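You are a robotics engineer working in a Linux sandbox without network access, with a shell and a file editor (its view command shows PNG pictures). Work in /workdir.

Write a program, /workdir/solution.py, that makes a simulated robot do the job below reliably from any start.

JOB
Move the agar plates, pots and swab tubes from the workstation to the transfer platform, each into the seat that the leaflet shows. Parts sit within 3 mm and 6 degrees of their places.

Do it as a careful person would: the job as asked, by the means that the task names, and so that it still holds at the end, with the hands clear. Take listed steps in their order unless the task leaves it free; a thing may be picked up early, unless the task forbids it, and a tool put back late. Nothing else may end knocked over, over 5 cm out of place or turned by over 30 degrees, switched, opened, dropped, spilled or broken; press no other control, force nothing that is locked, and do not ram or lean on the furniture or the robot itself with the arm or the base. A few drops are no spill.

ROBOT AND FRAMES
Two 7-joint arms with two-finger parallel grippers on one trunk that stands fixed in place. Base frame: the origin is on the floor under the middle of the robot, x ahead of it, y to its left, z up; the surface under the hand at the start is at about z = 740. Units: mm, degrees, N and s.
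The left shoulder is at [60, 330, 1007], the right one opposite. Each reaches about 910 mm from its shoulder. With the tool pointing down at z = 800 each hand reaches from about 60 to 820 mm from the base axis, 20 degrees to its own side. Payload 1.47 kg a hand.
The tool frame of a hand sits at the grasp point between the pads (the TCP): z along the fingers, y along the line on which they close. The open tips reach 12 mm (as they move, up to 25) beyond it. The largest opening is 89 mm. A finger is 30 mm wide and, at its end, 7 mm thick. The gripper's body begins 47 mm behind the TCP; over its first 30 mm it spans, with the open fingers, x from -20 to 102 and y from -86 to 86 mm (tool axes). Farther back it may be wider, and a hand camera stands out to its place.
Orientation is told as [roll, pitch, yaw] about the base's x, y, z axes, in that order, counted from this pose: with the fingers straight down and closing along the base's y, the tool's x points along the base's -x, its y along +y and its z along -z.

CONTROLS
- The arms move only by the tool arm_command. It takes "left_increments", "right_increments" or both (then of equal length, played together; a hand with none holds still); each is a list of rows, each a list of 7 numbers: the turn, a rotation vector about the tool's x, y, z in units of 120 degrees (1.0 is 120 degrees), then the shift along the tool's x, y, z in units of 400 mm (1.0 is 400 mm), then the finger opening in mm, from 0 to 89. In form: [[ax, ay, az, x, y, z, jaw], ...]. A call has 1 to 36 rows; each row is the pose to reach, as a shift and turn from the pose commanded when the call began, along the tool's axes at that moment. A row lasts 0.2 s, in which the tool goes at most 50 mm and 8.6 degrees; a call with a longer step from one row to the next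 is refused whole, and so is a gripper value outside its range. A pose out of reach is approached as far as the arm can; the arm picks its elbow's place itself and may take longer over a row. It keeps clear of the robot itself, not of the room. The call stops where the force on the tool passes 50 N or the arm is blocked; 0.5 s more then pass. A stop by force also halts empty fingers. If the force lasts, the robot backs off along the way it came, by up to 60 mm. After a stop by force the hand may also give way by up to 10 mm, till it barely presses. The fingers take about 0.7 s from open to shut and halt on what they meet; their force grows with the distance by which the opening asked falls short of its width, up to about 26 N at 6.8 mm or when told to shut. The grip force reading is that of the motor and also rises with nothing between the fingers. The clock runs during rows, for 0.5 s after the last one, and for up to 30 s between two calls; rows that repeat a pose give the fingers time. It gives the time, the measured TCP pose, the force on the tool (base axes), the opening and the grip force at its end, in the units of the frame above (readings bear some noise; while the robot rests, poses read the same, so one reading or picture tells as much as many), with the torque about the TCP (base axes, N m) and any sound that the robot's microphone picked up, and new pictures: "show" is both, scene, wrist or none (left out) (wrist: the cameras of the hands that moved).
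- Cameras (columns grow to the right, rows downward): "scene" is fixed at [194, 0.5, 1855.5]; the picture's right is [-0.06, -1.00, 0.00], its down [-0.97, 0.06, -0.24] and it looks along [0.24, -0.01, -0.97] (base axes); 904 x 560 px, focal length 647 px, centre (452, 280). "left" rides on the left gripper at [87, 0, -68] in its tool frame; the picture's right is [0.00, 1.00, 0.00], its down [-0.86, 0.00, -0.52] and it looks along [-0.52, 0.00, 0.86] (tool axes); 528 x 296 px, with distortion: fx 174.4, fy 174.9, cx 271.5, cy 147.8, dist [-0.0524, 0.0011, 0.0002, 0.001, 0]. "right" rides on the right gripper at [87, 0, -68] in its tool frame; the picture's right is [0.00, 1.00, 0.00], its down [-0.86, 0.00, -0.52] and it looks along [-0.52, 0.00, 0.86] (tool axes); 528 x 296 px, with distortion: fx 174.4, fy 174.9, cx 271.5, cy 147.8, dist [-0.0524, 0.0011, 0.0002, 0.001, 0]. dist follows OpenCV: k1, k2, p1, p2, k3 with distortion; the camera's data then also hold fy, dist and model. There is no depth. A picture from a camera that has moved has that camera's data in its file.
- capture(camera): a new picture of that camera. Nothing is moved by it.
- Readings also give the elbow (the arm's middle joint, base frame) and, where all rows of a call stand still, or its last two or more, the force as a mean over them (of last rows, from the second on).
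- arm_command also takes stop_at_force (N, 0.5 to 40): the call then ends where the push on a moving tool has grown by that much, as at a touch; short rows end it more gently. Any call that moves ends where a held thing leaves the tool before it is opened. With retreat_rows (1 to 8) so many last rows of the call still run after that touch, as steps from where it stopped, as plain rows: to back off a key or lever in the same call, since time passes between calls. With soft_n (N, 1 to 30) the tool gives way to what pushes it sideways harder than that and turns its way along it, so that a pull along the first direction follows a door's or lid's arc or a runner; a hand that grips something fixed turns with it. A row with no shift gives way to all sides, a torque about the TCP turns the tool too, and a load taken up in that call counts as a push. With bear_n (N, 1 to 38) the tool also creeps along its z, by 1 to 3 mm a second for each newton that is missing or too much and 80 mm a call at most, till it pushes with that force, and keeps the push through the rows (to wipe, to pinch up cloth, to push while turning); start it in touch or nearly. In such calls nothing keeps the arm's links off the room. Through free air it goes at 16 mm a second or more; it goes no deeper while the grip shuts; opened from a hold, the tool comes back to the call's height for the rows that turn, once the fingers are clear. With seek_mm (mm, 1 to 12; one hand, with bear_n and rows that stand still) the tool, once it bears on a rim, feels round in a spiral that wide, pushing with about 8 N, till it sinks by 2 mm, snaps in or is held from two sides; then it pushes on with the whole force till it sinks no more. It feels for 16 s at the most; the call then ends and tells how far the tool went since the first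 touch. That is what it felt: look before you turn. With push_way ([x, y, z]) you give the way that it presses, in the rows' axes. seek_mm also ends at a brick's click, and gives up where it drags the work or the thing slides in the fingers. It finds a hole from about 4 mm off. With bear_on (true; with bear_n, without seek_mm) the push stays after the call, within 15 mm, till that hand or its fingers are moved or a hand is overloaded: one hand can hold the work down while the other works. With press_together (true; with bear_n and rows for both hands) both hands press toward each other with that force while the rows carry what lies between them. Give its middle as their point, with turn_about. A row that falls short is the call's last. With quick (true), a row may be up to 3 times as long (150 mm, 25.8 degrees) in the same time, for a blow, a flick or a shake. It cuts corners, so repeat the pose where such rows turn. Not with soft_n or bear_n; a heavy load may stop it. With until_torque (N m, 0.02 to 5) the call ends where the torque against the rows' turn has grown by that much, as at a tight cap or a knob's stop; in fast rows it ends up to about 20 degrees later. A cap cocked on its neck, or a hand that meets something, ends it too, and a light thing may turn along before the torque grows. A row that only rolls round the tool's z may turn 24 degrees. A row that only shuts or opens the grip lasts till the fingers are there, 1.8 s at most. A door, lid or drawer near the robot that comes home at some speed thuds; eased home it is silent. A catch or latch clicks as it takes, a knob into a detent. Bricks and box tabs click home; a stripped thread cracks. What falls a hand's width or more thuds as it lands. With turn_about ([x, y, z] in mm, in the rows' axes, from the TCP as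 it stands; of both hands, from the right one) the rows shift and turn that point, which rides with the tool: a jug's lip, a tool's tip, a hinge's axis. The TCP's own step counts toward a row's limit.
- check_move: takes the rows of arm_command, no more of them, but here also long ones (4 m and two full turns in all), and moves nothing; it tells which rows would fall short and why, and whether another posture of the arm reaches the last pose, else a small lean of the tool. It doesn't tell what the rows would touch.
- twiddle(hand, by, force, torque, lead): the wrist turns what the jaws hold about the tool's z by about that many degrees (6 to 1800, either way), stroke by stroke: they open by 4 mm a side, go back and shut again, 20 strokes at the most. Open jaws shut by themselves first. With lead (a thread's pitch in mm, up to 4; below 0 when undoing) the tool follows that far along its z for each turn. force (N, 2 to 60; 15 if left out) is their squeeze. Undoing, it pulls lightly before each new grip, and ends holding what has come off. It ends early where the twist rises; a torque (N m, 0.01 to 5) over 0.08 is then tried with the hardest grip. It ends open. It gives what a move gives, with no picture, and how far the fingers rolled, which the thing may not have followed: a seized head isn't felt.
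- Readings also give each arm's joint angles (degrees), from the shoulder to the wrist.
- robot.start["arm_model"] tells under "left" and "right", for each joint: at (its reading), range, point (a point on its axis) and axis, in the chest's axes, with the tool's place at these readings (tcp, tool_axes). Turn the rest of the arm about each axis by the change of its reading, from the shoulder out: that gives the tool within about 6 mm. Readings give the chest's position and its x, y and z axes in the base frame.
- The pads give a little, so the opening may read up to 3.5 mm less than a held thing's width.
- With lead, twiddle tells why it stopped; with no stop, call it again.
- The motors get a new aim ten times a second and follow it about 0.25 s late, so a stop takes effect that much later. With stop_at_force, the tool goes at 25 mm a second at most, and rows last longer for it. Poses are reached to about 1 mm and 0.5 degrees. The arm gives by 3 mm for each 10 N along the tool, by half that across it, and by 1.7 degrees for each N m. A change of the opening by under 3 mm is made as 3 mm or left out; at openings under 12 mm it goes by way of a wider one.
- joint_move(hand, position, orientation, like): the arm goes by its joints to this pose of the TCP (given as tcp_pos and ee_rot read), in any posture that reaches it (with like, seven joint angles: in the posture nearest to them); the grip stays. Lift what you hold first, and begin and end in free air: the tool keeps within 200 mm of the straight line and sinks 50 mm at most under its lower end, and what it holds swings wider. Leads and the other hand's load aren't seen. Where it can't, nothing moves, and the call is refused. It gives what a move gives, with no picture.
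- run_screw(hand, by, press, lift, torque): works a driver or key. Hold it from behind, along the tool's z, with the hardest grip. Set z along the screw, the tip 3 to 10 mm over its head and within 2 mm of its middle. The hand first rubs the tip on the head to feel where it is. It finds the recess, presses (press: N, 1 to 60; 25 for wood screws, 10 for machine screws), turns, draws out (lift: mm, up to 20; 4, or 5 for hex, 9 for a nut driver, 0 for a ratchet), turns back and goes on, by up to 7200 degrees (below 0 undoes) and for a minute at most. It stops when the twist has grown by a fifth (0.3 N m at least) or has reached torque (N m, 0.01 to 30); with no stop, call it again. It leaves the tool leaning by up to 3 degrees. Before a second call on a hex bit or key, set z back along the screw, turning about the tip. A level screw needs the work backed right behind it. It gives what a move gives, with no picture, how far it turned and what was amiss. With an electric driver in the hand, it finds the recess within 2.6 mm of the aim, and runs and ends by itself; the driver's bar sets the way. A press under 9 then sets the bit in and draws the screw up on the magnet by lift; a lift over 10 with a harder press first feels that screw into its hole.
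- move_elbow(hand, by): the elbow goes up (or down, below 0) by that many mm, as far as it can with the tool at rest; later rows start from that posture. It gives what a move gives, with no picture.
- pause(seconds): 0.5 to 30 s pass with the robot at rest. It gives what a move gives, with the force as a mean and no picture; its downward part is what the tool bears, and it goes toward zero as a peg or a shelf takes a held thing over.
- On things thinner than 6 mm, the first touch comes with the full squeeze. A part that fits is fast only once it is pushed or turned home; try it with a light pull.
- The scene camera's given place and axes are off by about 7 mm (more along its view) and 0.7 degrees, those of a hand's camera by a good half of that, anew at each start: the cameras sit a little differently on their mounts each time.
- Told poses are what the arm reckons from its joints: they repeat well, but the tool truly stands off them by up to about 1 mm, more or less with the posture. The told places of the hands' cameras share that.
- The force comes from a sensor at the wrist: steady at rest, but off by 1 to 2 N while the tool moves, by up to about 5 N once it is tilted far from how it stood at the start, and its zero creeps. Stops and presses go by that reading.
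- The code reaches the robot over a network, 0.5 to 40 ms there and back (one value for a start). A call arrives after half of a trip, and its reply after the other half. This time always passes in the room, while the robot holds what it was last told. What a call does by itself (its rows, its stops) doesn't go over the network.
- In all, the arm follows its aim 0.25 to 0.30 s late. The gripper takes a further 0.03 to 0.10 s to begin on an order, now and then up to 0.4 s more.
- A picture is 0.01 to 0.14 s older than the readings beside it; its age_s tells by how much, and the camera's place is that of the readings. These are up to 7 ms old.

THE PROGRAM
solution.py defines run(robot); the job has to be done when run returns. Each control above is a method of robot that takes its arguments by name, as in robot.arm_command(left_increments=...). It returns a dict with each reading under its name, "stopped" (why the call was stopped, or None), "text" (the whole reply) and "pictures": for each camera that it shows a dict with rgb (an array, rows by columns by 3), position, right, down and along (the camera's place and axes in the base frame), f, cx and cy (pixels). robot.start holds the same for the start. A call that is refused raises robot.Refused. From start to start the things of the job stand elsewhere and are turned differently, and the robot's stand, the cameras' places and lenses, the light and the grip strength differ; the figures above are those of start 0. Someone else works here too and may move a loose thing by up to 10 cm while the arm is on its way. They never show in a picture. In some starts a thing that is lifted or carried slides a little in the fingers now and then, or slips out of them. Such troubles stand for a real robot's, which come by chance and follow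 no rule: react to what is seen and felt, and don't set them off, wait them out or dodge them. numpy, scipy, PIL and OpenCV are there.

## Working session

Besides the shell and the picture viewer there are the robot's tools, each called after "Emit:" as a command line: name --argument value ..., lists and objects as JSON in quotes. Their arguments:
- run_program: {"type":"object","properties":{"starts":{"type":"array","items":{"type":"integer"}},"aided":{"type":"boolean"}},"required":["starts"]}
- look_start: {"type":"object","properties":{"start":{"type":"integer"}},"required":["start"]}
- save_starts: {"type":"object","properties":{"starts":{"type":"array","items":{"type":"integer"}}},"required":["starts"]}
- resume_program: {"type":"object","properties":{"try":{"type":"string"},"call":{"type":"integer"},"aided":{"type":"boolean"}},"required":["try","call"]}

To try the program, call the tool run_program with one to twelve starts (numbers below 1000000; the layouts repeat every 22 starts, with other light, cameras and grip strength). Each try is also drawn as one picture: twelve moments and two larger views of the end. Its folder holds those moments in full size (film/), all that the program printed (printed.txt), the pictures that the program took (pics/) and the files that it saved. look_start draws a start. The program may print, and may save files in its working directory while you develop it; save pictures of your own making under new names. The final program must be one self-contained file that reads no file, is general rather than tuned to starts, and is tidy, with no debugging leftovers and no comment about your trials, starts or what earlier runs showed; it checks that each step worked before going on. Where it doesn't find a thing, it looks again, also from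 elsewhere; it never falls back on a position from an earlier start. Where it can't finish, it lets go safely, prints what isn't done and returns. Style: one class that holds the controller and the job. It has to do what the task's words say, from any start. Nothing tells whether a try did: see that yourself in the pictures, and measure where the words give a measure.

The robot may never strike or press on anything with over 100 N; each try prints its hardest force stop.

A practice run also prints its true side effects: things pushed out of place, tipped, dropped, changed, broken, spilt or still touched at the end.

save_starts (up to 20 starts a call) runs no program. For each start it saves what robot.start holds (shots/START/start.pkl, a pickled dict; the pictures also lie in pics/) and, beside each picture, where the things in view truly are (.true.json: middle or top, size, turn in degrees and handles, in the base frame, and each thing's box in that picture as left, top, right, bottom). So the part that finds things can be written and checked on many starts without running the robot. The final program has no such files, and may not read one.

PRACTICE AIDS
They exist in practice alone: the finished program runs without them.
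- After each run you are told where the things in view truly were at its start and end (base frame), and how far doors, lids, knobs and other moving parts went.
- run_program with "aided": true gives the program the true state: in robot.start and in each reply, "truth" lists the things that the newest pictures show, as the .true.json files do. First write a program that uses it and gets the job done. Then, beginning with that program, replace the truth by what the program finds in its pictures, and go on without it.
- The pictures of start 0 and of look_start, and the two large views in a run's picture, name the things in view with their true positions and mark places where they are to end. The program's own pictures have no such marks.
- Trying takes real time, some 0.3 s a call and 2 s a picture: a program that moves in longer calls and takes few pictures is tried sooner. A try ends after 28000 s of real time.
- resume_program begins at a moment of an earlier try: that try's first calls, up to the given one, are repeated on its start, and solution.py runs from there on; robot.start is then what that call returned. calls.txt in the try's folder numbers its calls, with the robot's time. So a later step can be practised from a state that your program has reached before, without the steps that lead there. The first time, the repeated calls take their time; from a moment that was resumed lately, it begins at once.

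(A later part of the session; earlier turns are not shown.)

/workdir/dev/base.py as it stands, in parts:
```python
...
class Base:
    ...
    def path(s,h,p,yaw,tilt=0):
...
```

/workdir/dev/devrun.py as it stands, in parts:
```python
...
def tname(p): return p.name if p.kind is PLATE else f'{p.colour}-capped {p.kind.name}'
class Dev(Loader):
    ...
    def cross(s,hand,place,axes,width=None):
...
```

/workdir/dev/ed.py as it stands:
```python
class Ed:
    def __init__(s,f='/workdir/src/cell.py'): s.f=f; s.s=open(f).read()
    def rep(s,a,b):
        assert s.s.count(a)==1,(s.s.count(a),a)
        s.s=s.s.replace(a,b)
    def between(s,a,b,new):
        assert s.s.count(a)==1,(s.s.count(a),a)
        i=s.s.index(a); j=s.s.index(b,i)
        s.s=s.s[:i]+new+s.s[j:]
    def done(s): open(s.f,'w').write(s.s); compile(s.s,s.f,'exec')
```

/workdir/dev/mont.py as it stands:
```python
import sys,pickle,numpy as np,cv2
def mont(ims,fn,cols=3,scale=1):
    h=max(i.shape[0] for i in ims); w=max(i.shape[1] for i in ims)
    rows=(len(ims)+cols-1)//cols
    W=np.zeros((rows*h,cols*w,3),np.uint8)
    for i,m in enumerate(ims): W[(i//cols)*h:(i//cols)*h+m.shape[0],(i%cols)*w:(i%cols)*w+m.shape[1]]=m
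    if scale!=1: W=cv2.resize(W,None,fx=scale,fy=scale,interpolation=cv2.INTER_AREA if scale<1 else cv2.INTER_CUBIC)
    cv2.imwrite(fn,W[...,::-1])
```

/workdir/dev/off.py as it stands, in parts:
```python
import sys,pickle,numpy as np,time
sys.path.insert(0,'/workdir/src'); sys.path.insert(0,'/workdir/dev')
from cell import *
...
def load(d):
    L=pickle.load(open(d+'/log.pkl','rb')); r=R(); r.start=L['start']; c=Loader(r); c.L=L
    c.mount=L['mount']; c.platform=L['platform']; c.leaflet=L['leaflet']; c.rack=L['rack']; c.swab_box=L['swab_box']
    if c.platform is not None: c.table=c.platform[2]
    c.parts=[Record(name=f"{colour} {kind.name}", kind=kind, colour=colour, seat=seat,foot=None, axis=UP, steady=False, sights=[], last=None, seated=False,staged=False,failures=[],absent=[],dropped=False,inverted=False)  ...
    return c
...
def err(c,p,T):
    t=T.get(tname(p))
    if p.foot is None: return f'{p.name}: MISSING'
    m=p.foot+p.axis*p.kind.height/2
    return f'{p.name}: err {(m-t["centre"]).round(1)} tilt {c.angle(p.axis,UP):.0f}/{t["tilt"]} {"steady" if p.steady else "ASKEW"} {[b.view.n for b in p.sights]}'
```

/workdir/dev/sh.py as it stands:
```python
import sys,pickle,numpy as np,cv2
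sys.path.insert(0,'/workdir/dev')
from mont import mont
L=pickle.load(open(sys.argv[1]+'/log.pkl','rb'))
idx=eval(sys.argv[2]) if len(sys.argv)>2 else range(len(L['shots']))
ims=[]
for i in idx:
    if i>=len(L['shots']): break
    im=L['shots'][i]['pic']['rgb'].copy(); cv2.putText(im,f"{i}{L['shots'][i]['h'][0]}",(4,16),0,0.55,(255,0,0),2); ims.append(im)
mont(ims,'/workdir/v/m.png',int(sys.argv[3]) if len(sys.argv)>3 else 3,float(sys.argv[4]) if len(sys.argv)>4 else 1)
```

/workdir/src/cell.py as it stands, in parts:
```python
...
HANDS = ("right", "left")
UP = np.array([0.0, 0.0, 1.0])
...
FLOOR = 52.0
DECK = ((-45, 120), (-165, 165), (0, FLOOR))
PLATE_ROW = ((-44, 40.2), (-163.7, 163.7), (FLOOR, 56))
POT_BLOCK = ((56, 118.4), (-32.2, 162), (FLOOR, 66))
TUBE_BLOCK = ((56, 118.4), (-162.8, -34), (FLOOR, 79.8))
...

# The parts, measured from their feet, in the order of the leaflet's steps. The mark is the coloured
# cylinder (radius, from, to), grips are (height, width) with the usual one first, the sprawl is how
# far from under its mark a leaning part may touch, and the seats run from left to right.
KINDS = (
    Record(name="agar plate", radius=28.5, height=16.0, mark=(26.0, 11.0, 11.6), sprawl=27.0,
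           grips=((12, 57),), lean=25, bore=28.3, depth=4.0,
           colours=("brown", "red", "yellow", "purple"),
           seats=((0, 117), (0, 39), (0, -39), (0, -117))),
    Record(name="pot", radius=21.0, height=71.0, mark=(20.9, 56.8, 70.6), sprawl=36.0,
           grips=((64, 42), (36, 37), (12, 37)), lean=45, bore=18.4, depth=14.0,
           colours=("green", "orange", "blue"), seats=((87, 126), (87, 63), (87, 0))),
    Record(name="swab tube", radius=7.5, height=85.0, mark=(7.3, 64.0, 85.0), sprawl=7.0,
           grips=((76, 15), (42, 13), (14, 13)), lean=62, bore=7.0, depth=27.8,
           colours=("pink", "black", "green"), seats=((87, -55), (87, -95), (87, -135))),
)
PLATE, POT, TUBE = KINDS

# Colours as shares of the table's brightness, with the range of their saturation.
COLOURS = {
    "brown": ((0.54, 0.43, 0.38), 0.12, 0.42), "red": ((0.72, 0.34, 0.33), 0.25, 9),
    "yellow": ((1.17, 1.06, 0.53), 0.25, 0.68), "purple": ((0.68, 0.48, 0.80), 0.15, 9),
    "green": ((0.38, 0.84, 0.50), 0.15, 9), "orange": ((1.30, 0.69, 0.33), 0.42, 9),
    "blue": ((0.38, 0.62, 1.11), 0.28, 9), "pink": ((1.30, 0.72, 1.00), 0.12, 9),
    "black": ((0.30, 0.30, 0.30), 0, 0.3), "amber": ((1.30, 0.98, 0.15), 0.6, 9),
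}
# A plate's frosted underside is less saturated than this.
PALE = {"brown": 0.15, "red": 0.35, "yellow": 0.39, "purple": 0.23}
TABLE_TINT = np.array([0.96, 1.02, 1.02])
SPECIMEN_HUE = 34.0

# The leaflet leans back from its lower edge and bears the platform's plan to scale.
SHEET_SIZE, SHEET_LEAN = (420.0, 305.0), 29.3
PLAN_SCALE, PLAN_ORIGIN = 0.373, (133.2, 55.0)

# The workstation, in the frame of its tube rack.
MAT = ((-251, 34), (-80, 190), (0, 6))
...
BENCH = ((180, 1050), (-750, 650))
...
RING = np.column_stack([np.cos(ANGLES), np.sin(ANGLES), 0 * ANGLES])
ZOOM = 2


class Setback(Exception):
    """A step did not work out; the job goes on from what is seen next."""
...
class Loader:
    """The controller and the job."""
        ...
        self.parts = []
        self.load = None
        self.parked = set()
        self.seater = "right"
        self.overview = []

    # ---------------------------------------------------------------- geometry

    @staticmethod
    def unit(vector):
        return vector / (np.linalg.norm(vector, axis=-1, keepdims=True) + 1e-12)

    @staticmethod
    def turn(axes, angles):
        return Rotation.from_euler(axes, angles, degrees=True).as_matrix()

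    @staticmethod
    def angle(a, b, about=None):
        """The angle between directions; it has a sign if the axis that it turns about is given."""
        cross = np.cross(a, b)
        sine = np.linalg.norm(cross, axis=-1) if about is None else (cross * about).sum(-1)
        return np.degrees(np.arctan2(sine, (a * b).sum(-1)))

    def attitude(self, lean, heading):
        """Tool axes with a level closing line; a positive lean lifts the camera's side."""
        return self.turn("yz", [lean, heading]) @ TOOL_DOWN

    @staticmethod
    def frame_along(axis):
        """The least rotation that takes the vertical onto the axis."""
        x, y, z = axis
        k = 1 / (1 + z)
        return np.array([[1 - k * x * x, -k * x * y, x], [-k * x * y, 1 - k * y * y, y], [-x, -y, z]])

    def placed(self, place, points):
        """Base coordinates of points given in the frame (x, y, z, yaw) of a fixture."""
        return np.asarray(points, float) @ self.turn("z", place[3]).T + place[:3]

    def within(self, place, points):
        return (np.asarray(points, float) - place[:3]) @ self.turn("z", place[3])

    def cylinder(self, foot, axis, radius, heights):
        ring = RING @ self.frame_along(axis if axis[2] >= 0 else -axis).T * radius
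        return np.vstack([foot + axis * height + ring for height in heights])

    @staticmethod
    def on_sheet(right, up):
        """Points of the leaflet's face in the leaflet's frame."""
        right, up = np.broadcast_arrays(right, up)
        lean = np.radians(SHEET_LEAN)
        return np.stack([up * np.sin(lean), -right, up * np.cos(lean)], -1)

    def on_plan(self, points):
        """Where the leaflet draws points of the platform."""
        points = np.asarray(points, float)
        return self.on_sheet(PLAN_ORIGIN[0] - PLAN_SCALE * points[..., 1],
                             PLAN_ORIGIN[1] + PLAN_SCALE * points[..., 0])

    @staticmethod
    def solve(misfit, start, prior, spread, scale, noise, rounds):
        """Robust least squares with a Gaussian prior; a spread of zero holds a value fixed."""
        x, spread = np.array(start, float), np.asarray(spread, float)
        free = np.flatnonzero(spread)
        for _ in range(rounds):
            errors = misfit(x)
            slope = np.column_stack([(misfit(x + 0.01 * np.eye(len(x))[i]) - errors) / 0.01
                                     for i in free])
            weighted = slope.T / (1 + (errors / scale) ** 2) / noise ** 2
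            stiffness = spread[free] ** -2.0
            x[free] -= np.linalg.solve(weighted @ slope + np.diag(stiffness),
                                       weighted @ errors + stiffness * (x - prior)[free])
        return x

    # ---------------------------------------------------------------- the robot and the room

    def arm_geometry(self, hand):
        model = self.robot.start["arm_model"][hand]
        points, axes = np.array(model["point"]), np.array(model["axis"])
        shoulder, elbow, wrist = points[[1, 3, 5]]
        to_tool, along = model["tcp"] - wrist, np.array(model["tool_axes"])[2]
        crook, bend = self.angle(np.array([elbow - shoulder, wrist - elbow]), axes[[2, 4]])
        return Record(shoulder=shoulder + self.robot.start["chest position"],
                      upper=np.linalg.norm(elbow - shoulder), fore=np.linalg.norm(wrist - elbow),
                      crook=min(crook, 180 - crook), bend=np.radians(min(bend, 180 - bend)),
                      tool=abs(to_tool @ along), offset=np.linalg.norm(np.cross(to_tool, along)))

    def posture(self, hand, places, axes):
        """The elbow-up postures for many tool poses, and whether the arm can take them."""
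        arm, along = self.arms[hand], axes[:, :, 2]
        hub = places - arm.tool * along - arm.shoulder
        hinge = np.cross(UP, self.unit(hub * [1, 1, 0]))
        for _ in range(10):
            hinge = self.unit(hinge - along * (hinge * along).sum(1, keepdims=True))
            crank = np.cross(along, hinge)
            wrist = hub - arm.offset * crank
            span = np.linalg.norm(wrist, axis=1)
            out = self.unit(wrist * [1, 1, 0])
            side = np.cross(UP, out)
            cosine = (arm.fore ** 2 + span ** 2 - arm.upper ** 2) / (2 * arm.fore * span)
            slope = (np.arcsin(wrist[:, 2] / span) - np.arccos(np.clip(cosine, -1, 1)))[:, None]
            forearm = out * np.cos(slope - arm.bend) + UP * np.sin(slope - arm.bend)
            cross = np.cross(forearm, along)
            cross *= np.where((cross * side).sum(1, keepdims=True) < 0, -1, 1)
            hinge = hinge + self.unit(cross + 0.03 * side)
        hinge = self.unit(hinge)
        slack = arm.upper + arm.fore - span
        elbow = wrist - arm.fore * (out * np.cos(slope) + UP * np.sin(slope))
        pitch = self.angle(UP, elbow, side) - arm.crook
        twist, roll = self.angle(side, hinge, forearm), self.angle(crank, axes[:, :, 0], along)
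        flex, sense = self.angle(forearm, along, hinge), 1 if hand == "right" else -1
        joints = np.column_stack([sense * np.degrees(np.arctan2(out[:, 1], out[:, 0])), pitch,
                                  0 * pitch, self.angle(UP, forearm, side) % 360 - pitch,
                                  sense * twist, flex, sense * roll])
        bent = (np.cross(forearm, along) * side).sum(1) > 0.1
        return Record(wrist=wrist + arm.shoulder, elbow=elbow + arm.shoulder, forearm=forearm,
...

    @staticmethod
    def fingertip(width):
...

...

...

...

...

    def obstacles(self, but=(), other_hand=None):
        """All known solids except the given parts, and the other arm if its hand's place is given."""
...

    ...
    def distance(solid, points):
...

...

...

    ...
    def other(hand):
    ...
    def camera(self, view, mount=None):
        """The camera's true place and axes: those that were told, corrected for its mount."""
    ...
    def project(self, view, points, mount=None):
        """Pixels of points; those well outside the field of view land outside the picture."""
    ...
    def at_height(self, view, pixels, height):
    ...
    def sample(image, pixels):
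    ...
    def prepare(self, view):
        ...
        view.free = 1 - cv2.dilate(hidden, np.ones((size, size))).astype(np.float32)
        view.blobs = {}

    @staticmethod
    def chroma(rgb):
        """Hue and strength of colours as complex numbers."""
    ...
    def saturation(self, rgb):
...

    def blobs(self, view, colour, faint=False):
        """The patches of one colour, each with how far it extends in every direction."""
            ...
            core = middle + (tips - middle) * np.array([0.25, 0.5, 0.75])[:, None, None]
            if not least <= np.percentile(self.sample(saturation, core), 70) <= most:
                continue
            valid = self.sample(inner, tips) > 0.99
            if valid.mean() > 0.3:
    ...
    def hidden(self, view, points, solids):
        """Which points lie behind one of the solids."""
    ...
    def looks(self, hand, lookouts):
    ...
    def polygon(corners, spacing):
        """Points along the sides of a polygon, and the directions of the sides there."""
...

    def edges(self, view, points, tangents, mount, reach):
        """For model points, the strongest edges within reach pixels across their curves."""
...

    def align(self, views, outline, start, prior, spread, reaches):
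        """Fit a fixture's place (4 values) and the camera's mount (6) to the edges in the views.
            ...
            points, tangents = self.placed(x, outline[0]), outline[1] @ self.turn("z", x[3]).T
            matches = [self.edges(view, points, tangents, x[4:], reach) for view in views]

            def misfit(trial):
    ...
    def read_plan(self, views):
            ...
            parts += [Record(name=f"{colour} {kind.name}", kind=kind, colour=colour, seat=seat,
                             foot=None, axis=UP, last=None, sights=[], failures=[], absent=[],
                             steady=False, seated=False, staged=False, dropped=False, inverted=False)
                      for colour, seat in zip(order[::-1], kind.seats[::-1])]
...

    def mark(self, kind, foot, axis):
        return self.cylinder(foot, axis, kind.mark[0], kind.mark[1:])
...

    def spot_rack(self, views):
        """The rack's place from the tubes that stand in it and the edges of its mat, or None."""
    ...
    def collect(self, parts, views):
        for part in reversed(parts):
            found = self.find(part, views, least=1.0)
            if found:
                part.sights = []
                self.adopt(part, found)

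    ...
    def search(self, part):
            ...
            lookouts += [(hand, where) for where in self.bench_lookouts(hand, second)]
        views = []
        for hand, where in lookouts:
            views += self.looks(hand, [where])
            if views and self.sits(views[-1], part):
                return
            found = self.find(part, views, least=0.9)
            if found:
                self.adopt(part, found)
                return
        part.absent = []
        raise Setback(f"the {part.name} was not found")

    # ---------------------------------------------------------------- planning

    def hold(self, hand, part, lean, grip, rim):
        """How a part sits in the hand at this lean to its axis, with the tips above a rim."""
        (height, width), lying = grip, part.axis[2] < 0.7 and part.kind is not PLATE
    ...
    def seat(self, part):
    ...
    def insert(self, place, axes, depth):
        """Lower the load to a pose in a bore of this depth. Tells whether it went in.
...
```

```bash
cd /workdir; cat > /tmp/e3.py <<'E'
import sys; sys.path.insert(0,'/workdir/dev')
from ed import Ed
e=Ed()
e.between('# The parts, measured from their feet','# The leaflet leans back','''# The parts, measured from their feet, in the order of the leaflet's steps. The mark is the coloured
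# cylinder (radius, from, to) and the filling is another with its colour. Grips are (height, width)
# with the usual one first, the sprawl is how far from under its mark a leaning part may touch, the
# slope is that of a lying one, and the seats run from left to right.
KINDS = (
    Record(name="agar plate", radius=28.5, height=16.0, mark=(26.0, 11.0, 11.6), filling=None,
           sprawl=27.0, slope=0.0, grips=((12, 57),), lean=25, bore=28.3, depth=4.0,
           colours=("brown", "red", "yellow", "purple"),
           seats=((0, 117), (0, 39), (0, -39), (0, -117))),
    Record(name="pot", radius=21.0, height=71.0, mark=(20.9, 56.8, 70.6),
           filling=("tan", (16.5, 2.0, 34.0)), sprawl=36.0, slope=4.0,
           grips=((64, 42), (36, 37), (12, 37)), lean=45, bore=18.4, depth=14.0,
           colours=("green", "orange", "blue"), seats=((87, 126), (87, 63), (87, 0))),
    Record(name="swab tube", radius=7.5, height=85.0, mark=(7.3, 64.0, 85.0),
           filling=("straw", (4.7, 3.0, 26.0)), sprawl=7.0, slope=1.0,
           grips=((76, 15), (42, 13), (14, 13)), lean=62, bore=7.0, depth=27.8,
           colours=("pink", "black", "green"), seats=((87, -55), (87, -95), (87, -135))),
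)
PLATE, POT, TUBE = KINDS

# Colours as shares of the table's brightness, with the range of their saturation.
COLOURS = {
    "brown": ((0.54, 0.43, 0.38), 0.10, 0.36), "red": ((0.72, 0.35, 0.34), 0.22, 1),
    "yellow": ((1.17, 1.05, 0.53), 0.25, 0.66), "purple": ((0.73, 0.50, 0.79), 0.15, 1),
    "green": ((0.38, 0.84, 0.50), 0.15, 1), "orange": ((1.30, 0.68, 0.34), 0.36, 1),
    "blue": ((0.38, 0.62, 1.11), 0.25, 1), "pink": ((1.28, 0.76, 0.98), 0.12, 1),
    "black": ((0.30, 0.30, 0.30), 0, 0.3), "amber": ((1.30, 1.01, 0.17), 0.6, 1),
    "tan": ((0.90, 0.72, 0.46), 0.1, 0.6), "straw": ((0.93, 0.94, 0.87), 0, 0.25),
}
# A plate's frosted underside is less saturated than this.
PALE = {"brown": 0.15, "red": 0.35, "yellow": 0.39, "purple": 0.23}
TABLE_TINT = np.array([0.96, 1.02, 1.02])

''')
e.rep('''ZOOM = 2
''','''SPHERE = np.vstack([Rotation.from_euler("yz", [tilt, turn], degrees=True).apply(UP)
                    for tilt in range(5, 180, 5)
                    for turn in np.arange(0, 360, 5 / np.sin(np.radians(tilt)))])
ZOOM = 2
''')
e.rep("        view.blobs = {}\n","        view.blobs, view.tints = {}, {}\n")
e.rep('''    def blobs(self, view, colour, faint=False):''','''    def share(self, rgb, colour):
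        """How much of a colour's usual strength pixels show; other hues count as none of it."""
        usual, _, most = COLOURS[colour]
        if colour == "black":
            return np.clip((1 - rgb.max(-1)) / (1 - max(usual)), 0, 1.5)
        turned = self.chroma(rgb) / self.chroma(usual)
        stray = np.abs(turned.imag) - 0.1 * turned.real - 0.012 / abs(self.chroma(usual))
        return np.clip(turned.real - 4 * np.maximum(stray, 0), 0, 1.5) * (self.saturation(rgb) < most)

    def tint(self, view, colour):
        if colour not in view.tints:
            view.tints[colour] = self.share(view.image, colour).astype(np.float32)
        return view.tints[colour]

    def blobs(self, view, colour, faint=False):''')
e.rep('''            if not least <= np.percentile(self.sample(saturation, core), 70) <= most:
                continue
''','''            if (not least <= np.percentile(self.sample(saturation, core), 70) <= most
                    or np.percentile(self.sample(self.tint(view, colour), core), 70) < 0.2):
                continue
''')
e.between('''    def edges(self, view, points, tangents, mount, reach):''','''    def align(self''','''    def edges(self, view, pixels, normals, reach, colour=None):
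        """The strongest edges within reach of pixels along their normals, and which have one.

        With a colour, only edges count at which that colour ends.
        """
        steps = np.arange(-reach - 1, reach + 1.01, 0.25)
        profile = self.sample(self.tint(view, colour) if colour else view.image,
                              pixels[:, None] + normals[:, None] * steps[:, None])
        fall, steps = profile[:, :-8] - profile[:, 8:], steps[4:-4]
        slope = fall if colour else np.linalg.norm(fall, axis=2)
        best = (slope * np.exp(-0.5 * (steps / reach) ** 2)).argmax(1)
        found = pixels + normals * steps[best, None]
        good = ((best > 0) & (best < len(steps) - 1) & (slope.max(1) > 0.08)
                & self.shown(view, pixels) & self.shown(view, found))
        return good, found[good], normals[good]

    def across(self, view, points, tangents, mount=None):
        """The pixels of points on curves, and the normals of the curves there."""
        pixels = self.project(view, points, mount)
        along = self.unit(self.project(view, points + tangents, mount) - pixels)
        return pixels, along[:, ::-1] * [1, -1]

''')
e.rep('''            matches = [self.edges(view, points, tangents, x[4:], reach) for view in views]
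''','''            matches = [self.edges(view, *self.across(view, points, tangents, x[4:]), reach)
                       for view in views]
''')
e.rep('''                             foot=None, axis=UP, last=None, sights=[], failures=[], absent=[],
''','''                             foot=None, axis=UP, last=None, sights=[], failures=[],
''')
e.between('''    def mark(self, kind, foot, axis):''','''    def spot_rack(self, views):''','''    @staticmethod
    def middle(kind):
        """How far the middle of the mark is from the foot."""
        return (kind.mark[1] + kind.mark[2]) / 2

    @staticmethod
    def marks(part, axis):
        """The coloured cylinders by which a part is recognised; a filling counts once it leans."""
        filling = part.kind.filling
        return [(part.colour, part.kind.mark)] + ([filling] if filling and axis[2] < 0.9 else [])

    def patches(self, view, part):
        blobs = self.blobs(view, part.colour, part.kind is PLATE and part.dropped)
        return [blob for blob in blobs if blob.whole > 0.5]

    @staticmethod
    def scale(view, points):
        """Pixels to the mm at points."""
        place, axes = view.camera
        return view.lens[0, 0] / np.maximum((points - place) @ axes[:, 2], 1)

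    def support(self, points):
        """The height of what lies under points."""
        heights = np.full(np.shape(points)[:-1], self.table)
        fixtures = [(self.rack, MAT)] if self.rack is not None else []
        fixtures += [(self.platform, spans) for spans in (DECK, PLATE_ROW, POT_BLOCK, TUBE_BLOCK)]
        for place, spans in fixtures:
            local, (low, high) = self.within(place, points)[..., :2], np.transpose(spans)
            heights[((local > low[:2]) & (local < high[:2])).all(-1)] = place[2] + high[2]
        for kind in KINDS:
            gaps = np.linalg.norm(local[..., None, :] - np.array(kind.seats), axis=-1).min(-1)
            heights[gaps < kind.bore] = self.table + FLOOR
        return heights

    def pale(self, view, part, foot):
        """Whether a plate that has been dropped looks as its underside does."""
        if part.kind is not PLATE or not part.dropped:
            return False
        disc = np.vstack([foot + 12 * UP + RING * radius for radius in (6, 12, 18)])
        colours = self.sample(view.image, self.project(view, disc))
        return np.percentile(self.saturation(colours), 80) < PALE[part.colour]

    def trace(self, view, colour, mark, foot, axis, reach, solids):
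        """Edges near the outline of a coloured cylinder, and the share of it that the view shows."""
        points = self.cylinder(foot, axis, mark[0], mark[1:])
        hull = cv2.convexHull(self.project(view, points).astype(np.float32), returnPoints=False)
        rim, tangents = self.polygon(points[hull.ravel()], mark[0] / 4)
        pixels, normals = self.across(view, rim, tangents)
        shown = self.shown(view, pixels + 3 * normals) & ~self.hidden(view, rim, solids)
        reach = np.clip(reach * self.scale(view, foot + axis * mark[1]), 1.5, 25)
        good, found, normals = self.edges(view, pixels, normals, reach, colour)
        return Record(view=view, points=rim[good & shown], found=found[shown[good]], reach=reach,
                      normals=normals[shown[good]], count=len(rim), shown=shown.mean())

    def fit(self, part, views, foot, axis, spread, reach):
        """The pose within reach of this one whose outlines agree best with the views.

        The spread tells how far the mark may shift along x, y and z, swing sideways and tip. For
        each mark and view the result also tells which shares of the outline are shown and agree.
        """
        hinge = self.unit(np.cross(UP, axis) + [0, 1e-6, 0])
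        hinges, middle = np.array([np.cross(axis, hinge), hinge]), self.middle(part.kind)
        centre, marks = foot + axis * middle, self.marks(part, axis)
        solids = self.obstacles(but=[part.name])[1:]

        def moved(x, points, undo=False):
            turn = Rotation.from_rotvec(x[3:] @ hinges, degrees=True).as_matrix()
            return (points - centre - x[:3]) @ turn + centre if undo else (
                (points - centre) @ turn.T + centre + x[:3])

        def gaps(x, trace):
            pixels = self.project(trace.view, moved(x, trace.points))
            return ((pixels - trace.found) * trace.normals).sum(1) / max(1, trace.reach / 3)

        x, pose = np.zeros(5), (foot, axis)
        for span in (reach, reach / 2, 1):
            traces = [self.trace(view, *mark, *pose, span, solids) for mark in marks for view in views]
            for trace in traces:
                trace.points = moved(x, trace.points, undo=True)
            x = self.solve(lambda trial: np.concatenate([gaps(trial, trace) for trace in traces]),
                           x, np.zeros(5), spread, 0.8, 1.2, 3)
            pose = moved(x, foot), self.unit(moved(x, centre) - moved(x, foot))
        shown, agreed = np.transpose([(trace.shown, (np.abs(gaps(x, trace)) < 1.1).sum() / trace.count)
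                                      for trace in traces]).reshape(2, len(marks), -1)
        return Record(foot=pose[0], axis=pose[1], views=views, shown=shown, agreed=agreed,
                      quality=agreed.sum(1) / np.maximum(shown.sum(1), 0.6))

    def spots(self, part, views):
        """Free places where the sight lines to patches of the part's colour and size meet."""
        blobs = [blob for view in views for blob in self.patches(view, part)]
        if len(blobs) < 2:
            return []
        radius = part.kind.mark[0]
        eyes = np.array([blob.view.camera[0] for blob in blobs])
        rays = np.vstack([self.rays(blob.view, blob.middle) for blob in blobs])
        a, b = np.nonzero(np.triu(rays @ rays.T < 0.98))
        normal = np.cross(rays[a], rays[b])
        along = (np.cross(eyes[b] - eyes[a], rays[b]) * normal).sum(1) / (normal ** 2).sum(1)
        skew = ((eyes[b] - eyes[a]) * self.unit(normal)).sum(1)
        points = eyes[a] + rays[a] * along[:, None] + self.unit(normal) * skew[:, None] / 2
        low, high = np.transpose([*BENCH, (self.table, self.table + 150)])
        points = points[(np.abs(skew) < radius) & ((points > low) & (points < high)).all(1)]
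        for solid in self.obstacles(but=[other.name for other in self.parts if not other.seated]):
            points = points[self.distance(solid, points) > 0]
        votes = {}
        for blob, eye, ray in zip(blobs, eyes, rays):
            size = radius * self.scale(blob.view, points)
            miss = np.linalg.norm(np.cross(points - eye, ray), axis=1) / (0.5 * radius + 2)
            vote = ((1 - miss ** 2) * np.minimum(size / 8, 1)
                    * (blob.area > 0.6 * size ** 2) * (blob.area < 11 * size ** 2))
            votes[id(blob.view)] = np.maximum(votes.get(id(blob.view), 0), vote)
        votes = np.array(list(votes.values()))
        spots = []
        for i in np.argsort(-votes.sum(0)):
            if (votes[:, i] > 0).sum() > 1 and all(np.linalg.norm(points[i] - spot) > 2 * radius
                                                   for spot in spots):
                spots.append(points[i])
        return spots[:5]

    def directions(self, part, views, centre):
        """The likeliest axes of a part whose mark is round this point."""
        kind = part.kind
        axes = SPHERE[SPHERE[:, 2] > -0.01] if kind is PLATE else SPHERE
        feet = centre - axes * self.middle(kind)
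        side = self.unit(np.cross(UP, axes))
        rings = RING[::4, :2] @ np.stack([side, np.cross(axes, side)], axis=1)
        scores = np.where(feet[:, 2] - kind.bore * np.hypot(*axes.T[:2]) > self.table - 9, 0, -np.inf)
        for view, (colour, (radius, low, high)) in product(views, self.marks(part, RING[0])):
            for height in np.linspace(low, high, 7)[1::2]:
                pixels = self.project(view, (feet + axes * height)[:, None] + 0.75 * radius * rings)
                shares = self.sample(self.tint(view, colour), pixels) * self.shown(view, pixels)
                scores += np.minimum(shares, 0.7).mean(1)
        best = []
        while len(best) < 3 and scores.max() > 0:
            best.append(axes[scores.argmax()])
            scores[axes @ best[-1] > 0.85] = -np.inf
        return best

    def nearest_views(self, part, views, centre):
        solids = self.obstacles(but=[part.name])[1:]
        points = centre + 0.6 * part.kind.mark[0] * RING[::8]
        views = [view for view in views if self.shown(view, self.project(view, points)).all()
                 and not self.hidden(view, points, solids).any()]
        return sorted(views, key=lambda view: np.linalg.norm(view.place - centre))[:5]

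    def find(self, part, views):
        """The pose of the part that several of the views agree on, or None."""
        kind, best = part.kind, None
        for centre in self.spots(part, views):
            near = self.nearest_views(part, views, centre)
            for axis in [UP] + self.directions(part, near, centre) if len(near) > 1 else ():
                found = self.fit(part, near, centre - axis * self.middle(kind), axis,
                                 (9, 9, 9, 12, 12), 0.25 * kind.radius + 3)
                afloat = abs(found.foot[2] - self.support(found.foot)) > 12
                found.merit = found.agreed.sum() * found.quality[0]
                if (found.quality[0] > 0.6 and found.quality[-1] > 0.25
                        and (found.agreed[0] > 0.45).sum() > 1
                        and not (afloat and kind.filling and len(found.quality) == 1)
                        and (best is None or found.merit > best.merit)):
                    best = found
        return best

    def adopt(self, part, found):
        """Take a finding as the part's pose; one that nearly rests on a level is put exactly so."""
        kind, foot, axis, views = part.kind, found.foot, found.axis, found.views
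        centre = foot + axis * self.middle(kind)
        if axis[2] > 0.7:
            level = float(self.support(centre))
            inner, outer = (self.support(centre + RING * reach) for reach in (5, kind.sprawl))
            even = inner.min() == level == outer.max() or kind is TUBE
            flat = np.r_[centre[:2], level], UP, (9, 9, 0, 0, 0)
            foot[2] = max(foot[2], min(level, outer.min()))
        else:
            way = self.unit(self.unit(axis * [1, 1, 0]) + np.tan(np.radians(kind.slope)) * UP)
            levels = self.support(np.linspace(foot, centre + axis * 7, 6))
            even = np.ptp(levels) == 0 and kind is not PLATE
            flat = (np.r_[centre[:2], levels[0] + kind.radius] - way * self.middle(kind), way,
                    (9, 9, 0, 9, 0))
        part.steady = False
        if even:
            rest = self.fit(part, views, *flat, 3)
            near = self.angle(rest.axis, axis) < 10 and abs(rest.foot[2] - foot[2]) < 4
            if rest.agreed.sum() > (0.75 if near else 0.97) * found.agreed.sum():
                foot, axis, part.steady = rest.foot, rest.axis, True
        part.foot, part.axis, part.last, part.sights = foot, axis, foot, views
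        part.inverted = axis[2] > 0.7 and all(self.pale(view, part, foot) for view in views)

    def lose(self, part, place):
        part.foot, part.axis, part.last, part.seated, part.sights = None, UP, place, False, []

    def confirm(self, view, part, foot, axis=UP):
        """The part's exact foot if its outline is seen within a few mm of this pose, else None."""
        found = self.fit(part, [view], foot, axis, (4, 4, 0, 0, 0), 5)
        return found.foot if found.quality[0] > 0.75 else None

    def in_seat(self, view, part):
        foot = self.confirm(view, part, self.seat(part))
        return (foot is not None and not self.pale(view, part, foot)
                and np.linalg.norm(foot - self.seat(part)) < (2.8 if part.kind is PLATE else 4))

    def sits(self, view, part):
        """Whether the view shows the part in its seat; if so, it counts as seated."""
        if not self.in_seat(view, part):
            return False
        part.foot, part.axis, part.steady, part.seated = self.seat(part), UP, True, True
        return True

    def shifted(self, view, part):
        """The pose of a standing part that has been pushed aside, if the view shows it clearly."""
        kind, middle, options = part.kind, self.middle(part.kind), []
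        for blob in self.patches(view, part):
            centre = self.at_height(view, blob.middle, self.table + 3 + middle)[0]
            level = float(self.support(centre))
            foot = self.at_height(view, blob.middle, level + middle)[0] - middle * UP
            if (np.linalg.norm(foot - part.foot) < 170 and level < self.table + FLOOR
                    and 1 < blob.area / (kind.mark[0] * self.scale(view, centre)) ** 2 < 11):
                options.append(self.fit(part, [view], foot, UP, (9, 9, 1.5, 4, 4), 8))
        options = [found for found in options if found.quality[0] > 0.8]
        return max(options, key=lambda found: found.agreed.sum(), default=None)

    def follow(self, view, part):
        """Measure a part anew where it was, or else nearby. Tells whether it was seen."""
        if part.steady and part.axis[2] > 0.7:
            foot = self.confirm(view, part, part.foot)
            if foot is not None:
                part.foot = part.last = foot
                part.inverted &= self.pale(view, part, foot)
                return True
        else:
            found = self.fit(part, [view] + part.sights[:4], part.foot, part.axis, (4, 4, 2, 6, 6), 4)
            if found.agreed[0, 0] > 0.5 * max(found.shown[0, 0], 0.5):
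                self.adopt(part, found)
                return True
        found = self.shifted(view, part) if part.axis[2] > 0.7 else None
        if found:
            self.adopt(part, found)
        return bool(found)

    def follow_others(self, view, target):
        """Notice standing parts near the camera that have been moved. Tells whether any was."""
        moved = False
        for part in self.parts:
            if (part is target or part.foot is None or part.seated or part.axis[2] < 0.7
                    or part.kind is TUBE or np.linalg.norm(part.foot - view.place) > 350):
                continue
            there = self.fit(part, [view], part.foot, part.axis, (4, 4, 0, 0, 0), 5)
            if there.shown[0, 0] > 0.6 and there.quality[0] < 0.4:
                found = self.shifted(view, part)
                if found:
                    self.adopt(part, found)
                    moved = True
        return moved

''')
e.rep('''            found = self.find(part, views, least=1.0)
            if found:
                part.sights = []
                self.adopt(part, found)''','''            found = self.find(part, views)
            if found:
                self.adopt(part, found)''')
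e.between('''        views = []
        for hand, where in lookouts:
            views += self.looks(hand, [where])''','''        raise Setback(f"the {part.name} was not found")''','''        views = []
        for hand, where in lookouts:
            views += self.looks(hand, [where])
            if views and self.sits(views[-1], part):
                return
            found = self.find(part, views)
            if found:
                centre = found.foot + found.axis * self.middle(part.kind)
                hand = min(HANDS, key=lambda h: np.linalg.norm(self.arms[h].shoulder - centre))
                views += self.looks(hand, [(centre, 110, lean, heading)
                                           for lean, heading in ((0, 300), (15, 180), (0, 60))])
                found = self.find(part, views)
            if found:
                self.adopt(part, found)
                return
''')
e.done()
E
python /tmp/e3.py; cat > dev/ev1.py <<'E'
# survey evaluation: python ev1.py run-glob
import glob
from off import *
def good(d):
    try: c=load(d)
    except Exception: return None
    return c if len(c.L['shots'])>18 and c.L['shots'][5].get('truth') and c.rack is not None else None
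def runs(pat):
    for d in sorted(sum((glob.glob('/workdir/runs/'+p) for p in pat.split(',')),[])):
        c=good(d)
        if c: yield d.split('/')[-1],c
if __name__=='__main__':
  for d,c in runs(sys.argv[1]):
    t0=time.time(); views=[view(c,i) for i in range(19)]; T=c.L['shots'][18]['truth']; rack=c.rack; c.rack=None
    c.collect(c.parts[7:],views); n=sum(p.foot is not None for p in c.parts); c.rack=rack; c.collect(c.parts,views); out=[]
    for p in c.parts:
        t=T[tname(p)]
        if p.foot is None: out.append(p.name+' MISSING'); continue
        e=p.foot+p.axis*p.kind.height/2-t['centre']; tilt=c.angle(p.axis,UP)
        if np.abs(e).max()>2 or abs(tilt-t['tilt'])>2 or (t['tilt']>1)==p.steady: out.append(f"{p.name[:9]}{e.round(1)} {tilt:.0f}/{t['tilt']}{'s' if p.steady else 'A'}")
    print(d,n,f'{time.time()-t0:.0f}s',' | '.join(out),flush=True)
E
cd dev; sed -i 's/failures=\[\],absent=\[\],/failures=[],/; s/{\[b.view.n for b in p.sights\]}/{[b.n for b in p.sights]}/' off.py; python ev1.py '019*' 2>&1 | tail -15
```

```text
019_start44 3 22s red agar [-2.  -0.4 -0.1] 0/0s | brown aga[-2.5 -0.4 -0.1] 0/0s | blue pot[-2.4  0.4  1.7] 2/0A | orange po[-2.7  0.6  0.4] 0/0s | green pot[ -1.1 -17.7   8.7] 40/0A | green swa[ -9.  -24.6  13.8] 52/0A | black swa[ -8.8 -27.1  16.9] 58/0A
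019_start47 2 31s yellow ag[-0.7 -0.2 -0. ] 14/11A | blue pot[-0.5 -1.   0.9] 3/0A | black swab tube MISSING | pink swab[-0.  -2.6  0.1] 0/0s
019_start49 3 23s 
019_start51 3 22s black swa[ -1.4 -21.    7.6] 42/0A
019_start52 3 21s yellow ag[-3.9 -1.4 -0.4] 0/0s | red agar [-2.1  0.5 -0.4] 0/0s | orange po[ -2.5 -14.3  48.7] 149/0A | green swa[ -1.3 -19.9   8.4] 39/0A | black swa[ -9.8 -29.7  26.8] 80/0A | pink swab[  1.8 -13.8   3.7] 27/0A
019_start53 3 20s yellow ag[ 0.5 -0.1 -2.1] 10/11A | orange po[-0.8  1.9 -0.1] 4/0A | green swa[ -1.2 -19.8   7. ] 39/0A | black swa[  1.2 -21.1   8.4] 43/0A
019_start54 2 20s orange po[-7.8 -1.8 45.7] 152/0A | black swab tube MISSING
019_start55 3 27s yellow ag[-3.4  0.5 -3.4] 0/7s | brown aga[-2.3 -1.   1.2] 9/13A | orange pot MISSING
019_start56 2 23s purple ag[ 0.2  0.5 -2.8] 8/8A | blue pot[-1.4  0.4  0.3] 3/0A | orange po[ 6.7 14.3  6.1] 33/0A | green swa[ -5.  -25.9  13.8] 52/0A | black swab tube MISSING | pink swab[ 5.6 14.9  4.9] 27/0A
019_start57 3 25s red agar plate MISSING | brown aga[ 270.9 -138.8    5.6] 0/0s | green swa[ -0.3 -21.6   9. ] 41/0A | black swa[ -0.3 -20.6   8.4] 40/0A | pink swab[ -3.7 -16.3   6.4] 31/0A
```

```bash
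cd /workdir/dev; for s in 44 52 55; do grep -A10 leaflet ../runs/019_start$s/dev.txt | grep -oE "(red|brown|yellow|orange|blue) [a-z]+.*\]" | sed 's/agar plate: err//; s/pot: err//' | tr '\n' ' '; echo; done; python - <<'E'
from off import *
rows=pickle.load(open('col.pkl','rb')); c=Loader.__new__(Loader)
for n in ('red agar plate','brown agar plate','orange pot'):
  for d in ('019_start57','019_start55'):
    print(n,d,[(r[1],r[2][0],int(np.degrees(np.angle(c.chroma(r[5])))),round(float(c.saturation(r[5])),2)) for r in rows if r[3]==n and r[0]==d and r[1]<24])
E
python sh.py ../runs/019_start57 "[7,8,9,10,14,15,16,17,18]" 3 0.8
```

```text
yellow  [-1.1 -1.5 -0.1] red  [-1.9 -0.7 -0.1] brown  [-2.3 -0.1 -0.1] blue  [-1.5 -0.8  1.3] orange  [-2.8  0.   0.4] 
yellow  [-3.5 -1.5 -0.4] red  [-2.1 -0.4 -0.4] brown  [-0.8  0.5 -0.4] blue  [-1.4  1.1  0.1] orange  [ 158.9 -256.4   -5.9] 
yellow  [-2.7 -0.9  1.5] red  [-0.8 -0.1 -0.4] brown  [-2.4 -1.1  2.3] blue  [-0.6 -0.6  0.1] orange  [5.8 2.6 9.5] 
red agar plate 019_start57 [(0, 'r', 3, 0.42), (1, 'r', 3, 0.41), (3, 'r', 1, 0.26), (4, 'r', -8, 0.14), (7, 'r', 1, 0.39), (8, 'r', 3, 0.43), (12, 'l', 2, 0.39), (13, 'l', 2, 0.44), (15, 'l', 2, 0.46), (17, 'l', 1, 0.46), (20, 'l', 1, 0.54), (21, 'l', 2, 0.44), (22, 'l', 1, 0.55)]
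red agar plate 019_start55 [(0, 'r', 2, 0.43), (1, 'r', 2, 0.41), (3, 'r', 2, 0.34), (4, 'r', 1, 0.31), (7, 'r', 2, 0.53), (8, 'r', 1, 0.46), (11, 'l', 2, 0.37), (12, 'l', 2, 0.41), (13, 'l', 2, 0.43), (16, 'l', 2, 0.53), (17, 'l', 1, 0.51), (18, 'l', 2, 0.45)]
brown agar plate 019_start57 [(12, 'l', 18, 0.13), (14, 'l', 20, 0.26), (17, 'l', 18, 0.21), (18, 'l', 7, 0.05), (19, 'l', 18, 0.27), (23, 'l', 18, 0.24)]
brown agar plate 019_start55 [(0, 'r', 13, 0.08), (3, 'r', 15, 0.12), (4, 'r', 15, 0.1), (5, 'r', 16, 0.14), (7, 'r', 18, 0.09), (8, 'r', 17, 0.14), (13, 'l', 18, 0.15), (15, 'l', 21, 0.2), (17, 'l', 17, 0.2), (18, 'l', 20, 0.29), (23, 'l', 20, 0.21)]
orange pot 019_start57 [(1, 'r', 22, 0.62), (4, 'r', 22, 0.61), (5, 'r', 21, 0.59), (7, 'r', 22, 0.63), (11, 'l', 22, 0.63), (12, 'l', 21, 0.6), (15, 'l', 22, 0.64), (16, 'l', 22, 0.65), (17, 'l', 22, 0.64), (20, 'l', 22, 0.64), (22, 'l', 22, 0.63)]
orange pot 019_start55 [(7, 'r', 21, 0.57), (14, 'l', 21, 0.63), (15, 'l', 22, 0.64), (16, 'l', 21, 0.6), (19, 'l', 21, 0.62), (20, 'l', 20, 0.6), (21, 'l', 21, 0.62)]
```

View /workdir/v/m.png

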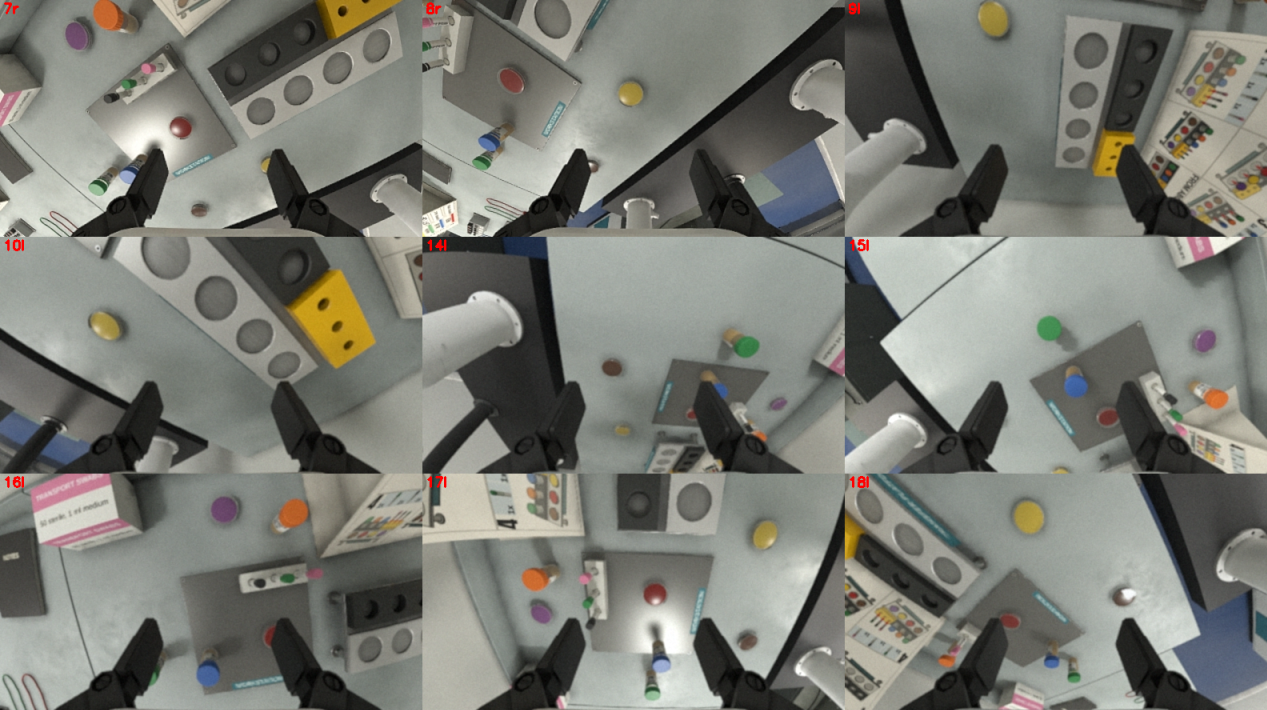

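```bash
cd /workdir; cat > /tmp/e4.py <<'E'
import sys; sys.path.insert(0,'/workdir/dev')
from ed import Ed
e=Ed()
e.between('''    def share(self, rgb, colour):''','''    def blobs(self''','''    def tint(self, view, colour):
        """How strongly each pixel shows a colour; other hues count as none of it."""
        if colour not in view.tints:
            usual, _, most = COLOURS[colour]
            if colour == "black":
                strength = 0.15 * np.maximum(1 - view.image.max(2), 0)
            else:
                turned = self.chroma(view.image) / self.chroma(usual) * abs(self.chroma(usual))
                stray = (np.abs(turned.imag) - 0.01) / np.maximum(turned.real, 1e-6)
                strength = (np.maximum(turned.real, 0) * np.clip(2.1 - 10 * stray, 0, 1)
                            * (self.saturation(view.image) < most))
            view.tints[colour] = strength.astype(np.float32)
        return view.tints[colour]

''')
e.rep("np.percentile(self.sample(self.tint(view, colour), core), 70) < 0.2):","np.percentile(self.sample(self.tint(view, colour), core), 50) < 0.02):")
e.rep("slope = fall if colour else np.linalg.norm(fall, axis=2)","slope, least = (fall, 0.016) if colour else (np.linalg.norm(fall, axis=2), 0.08)")
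e.rep("(slope.max(1) > 0.08)","(slope.max(1) > least)")
e.rep('''                shares = self.sample(self.tint(view, colour), pixels) * self.shown(view, pixels)
                scores += np.minimum(shares, 0.7).mean(1)
''','''                seen = self.sample(self.tint(view, colour), pixels) * self.shown(view, pixels)
                scores += np.minimum(seen, 0.1).mean(1)
''')
e.rep('"straw": ((0.93, 0.94, 0.87), 0, 0.25)','"straw": ((0.94, 0.94, 0.87), 0, 0.25)')
e.rep('''    def marks(part, axis):
        """The coloured cylinders by which a part is recognised; a filling counts once it leans."""
        filling = part.kind.filling
        return [(part.colour, part.kind.mark)] + ([filling] if filling and axis[2] < 0.9 else [])
''','''    def marks(part, axis):
        """The coloured cylinders by which a part is recognised; a filling counts once it leans."""
        filling = part.kind.filling
        return [(part.colour, part.kind.mark)] + ([filling] if filling and axis[2] < 0.99 else [])
''')
e.rep('''        shown, agreed = np.transpose([(trace.shown, (np.abs(gaps(x, trace)) < 1.1).sum() / trace.count)
''','''        shown, agreed = np.transpose([(trace.shown, np.exp(-gaps(x, trace) ** 2 / 2).sum() / trace.count)
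''')
e.done()
E
python /tmp/e4.py; cat > dev/t4.py <<'E'
from ev1 import *
def cands(c,p,views,T):
    k=p.kind; print(p.name,T[tname(p)]['centre'],T[tname(p)]['tilt'])
    for centre in c.spots(p,views)[:int(os.environ.get('N',2))]:
        near=c.nearest_views(p,views,centre); print('  spot',centre.round(),[v.n for v in near])
        for axis in [UP]+c.directions(p,near,centre) if len(near)>1 else ():
            f=c.fit(p,near,centre-axis*c.middle(k),axis,(9,9,9,12,12),0.25*k.radius+3)
            print('    ',int(c.angle(axis,UP)),'->',int(c.angle(f.axis,UP)),'err',(f.foot+f.axis*k.height/2-T[tname(p)]['centre']).round(),'q',f.quality.round(2),'agreed',f.agreed.sum(1).round(2),'shown',f.shown.sum(1).round(1))
import os
if __name__=='__main__':
    c=load('/workdir/runs/'+sys.argv[1]); idx=eval(sys.argv[2]); views=[view(c,i) for i in idx]; T=c.L['shots'][idx[-1]]['truth']
    for i in eval(sys.argv[3]): cands(c,c.parts[i],views,T)
E
cd dev; N=1 python t4.py 019_start44 "range(19)" "[6,7,8]"; N=2 python t4.py 019_start52 "range(64,68)" "[8]";  N=1 python t4.py 019_start55 "[56,57,60,61]" "[5]"; N=1 python t4.py 019_start55 "range(19)" "[5]"; N=2 python t4.py 019_start54 "range(19)" "[8]"
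```

```text
green pot [440.0, 297.0, 775.0] 0
  spot [729.  53. 819.] [7, 17, 16, 12, 1]
     0 -> 17 err [ 283. -241.   14.] q [0.15] agreed [0.77] shown [5.]
     85 -> 81 err [ 269. -224.   40.] q [0.4  0.09] agreed [1.87 0.42] shown [4.7 5. ]
     89 -> 92 err [ 315. -257.   46.] q [0.41 0.02] agreed [1.95 0.08] shown [4.7 4.7]
     105 -> 93 err [ 278. -218.   48.] q [0.48 0.05] agreed [2.22 0.2 ] shown [4.7 4.2]
green swab tube [729.0, 50.0, 788.0] 0
  spot [727.  51. 820.] [7, 17, 16, 12, 1]
     0 -> 1 err [-1.  1.  1.] q [0.93] agreed [4.54] shown [4.9]
     5 -> 1 err [-1.  1.  1.] q [0.93] agreed [4.54] shown [4.9]
     39 -> 38 err [-9. 21.  8.] q [0.59 0.32] agreed [2.96 1.41] shown [5.  4.4]
     29 -> 29 err [ -5. -16.   5.] q [0.77 0.19] agreed [3.86 0.51] shown [5.  2.7]
black swab tube [729.0, 95.0, 788.0] 0
  spot [764. -82. 853.] []
black swab tube [446.0, -138.0, 747.0] 89
  spot [ 502. -231.  845.] [66, 64, 65, 67]
     0 -> 15 err [ 56. -82.  59.] q [0.15] agreed [0.59] shown [4.]
     55 -> 52 err [ 70. -71.  83.] q [0.13 0.18] agreed [0.51 0.74] shown [4. 4.]
     95 -> 86 err [ 77. -70. 102.] q [0.14 0.15] agreed [0.55 0.61] shown [4. 4.]
     74 -> 81 err [ 87. -86.  87.] q [0.07 0.13] agreed [0.27 0.54] shown [4. 4.]
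  spot [ 438. -125.  767.] [65, 67, 64, 66]
     0 -> 9 err [-15.  13. -15.] q [0.32] agreed [1.27] shown [4.]
     75 -> 76 err [  4. -13.   9.] q [0.3  0.26] agreed [1.19 1.02] shown [4. 4.]
     119 -> 107 err [ 3. -9. 21.] q [0.4  0.23] agreed [1.6 0.9] shown [4. 4.]
     155 -> 152 err [-5.  4. 44.] q [0.45 0.04] agreed [1.81 0.16] shown [4. 4.]
orange pot [565.0, 40.0, 765.0] 86
  spot [579.  68. 769.] [60, 57, 61]
     0 -> 6 err [ 17.  26. -25.] q [0.54] agreed [1.61] shown [3.]
     85 -> 87 err [ 1.  2. -1.] q [0.78 0.69] agreed [2.35 2.08] shown [3. 3.]
     115 -> 118 err [ 7.  1. 15.] q [0.56 0.18] agreed [1.68 0.55] shown [3. 3.]
     75 -> 81 err [14. -1. -2.] q [0.58 0.17] agreed [1.73 0.5 ] shown [3.  2.9]
orange pot [763.0, 248.0, 775.0] 0
  spot [763. 251. 813.] [16, 15, 7, 14, 13]
     0 -> 2 err [-2.  2. 13.] q [0.76] agreed [3.79] shown [5.]
     5 -> 2 err [-2.  3. 13.] q [0.76] agreed [3.79] shown [5.]
     29 -> 28 err [ -5. -11.  13.] q [0.73 0.12] agreed [3.65 0.61] shown [5. 5.]
     65 -> 63 err [-10. -21.  24.] q [0.65 0.09] agreed [3.25 0.47] shown [5. 5.]
black swab tube [779.0, 95.0, 788.0] 0
  spot [897. -11. 854.] []
  spot [850. -62. 773.] []
```

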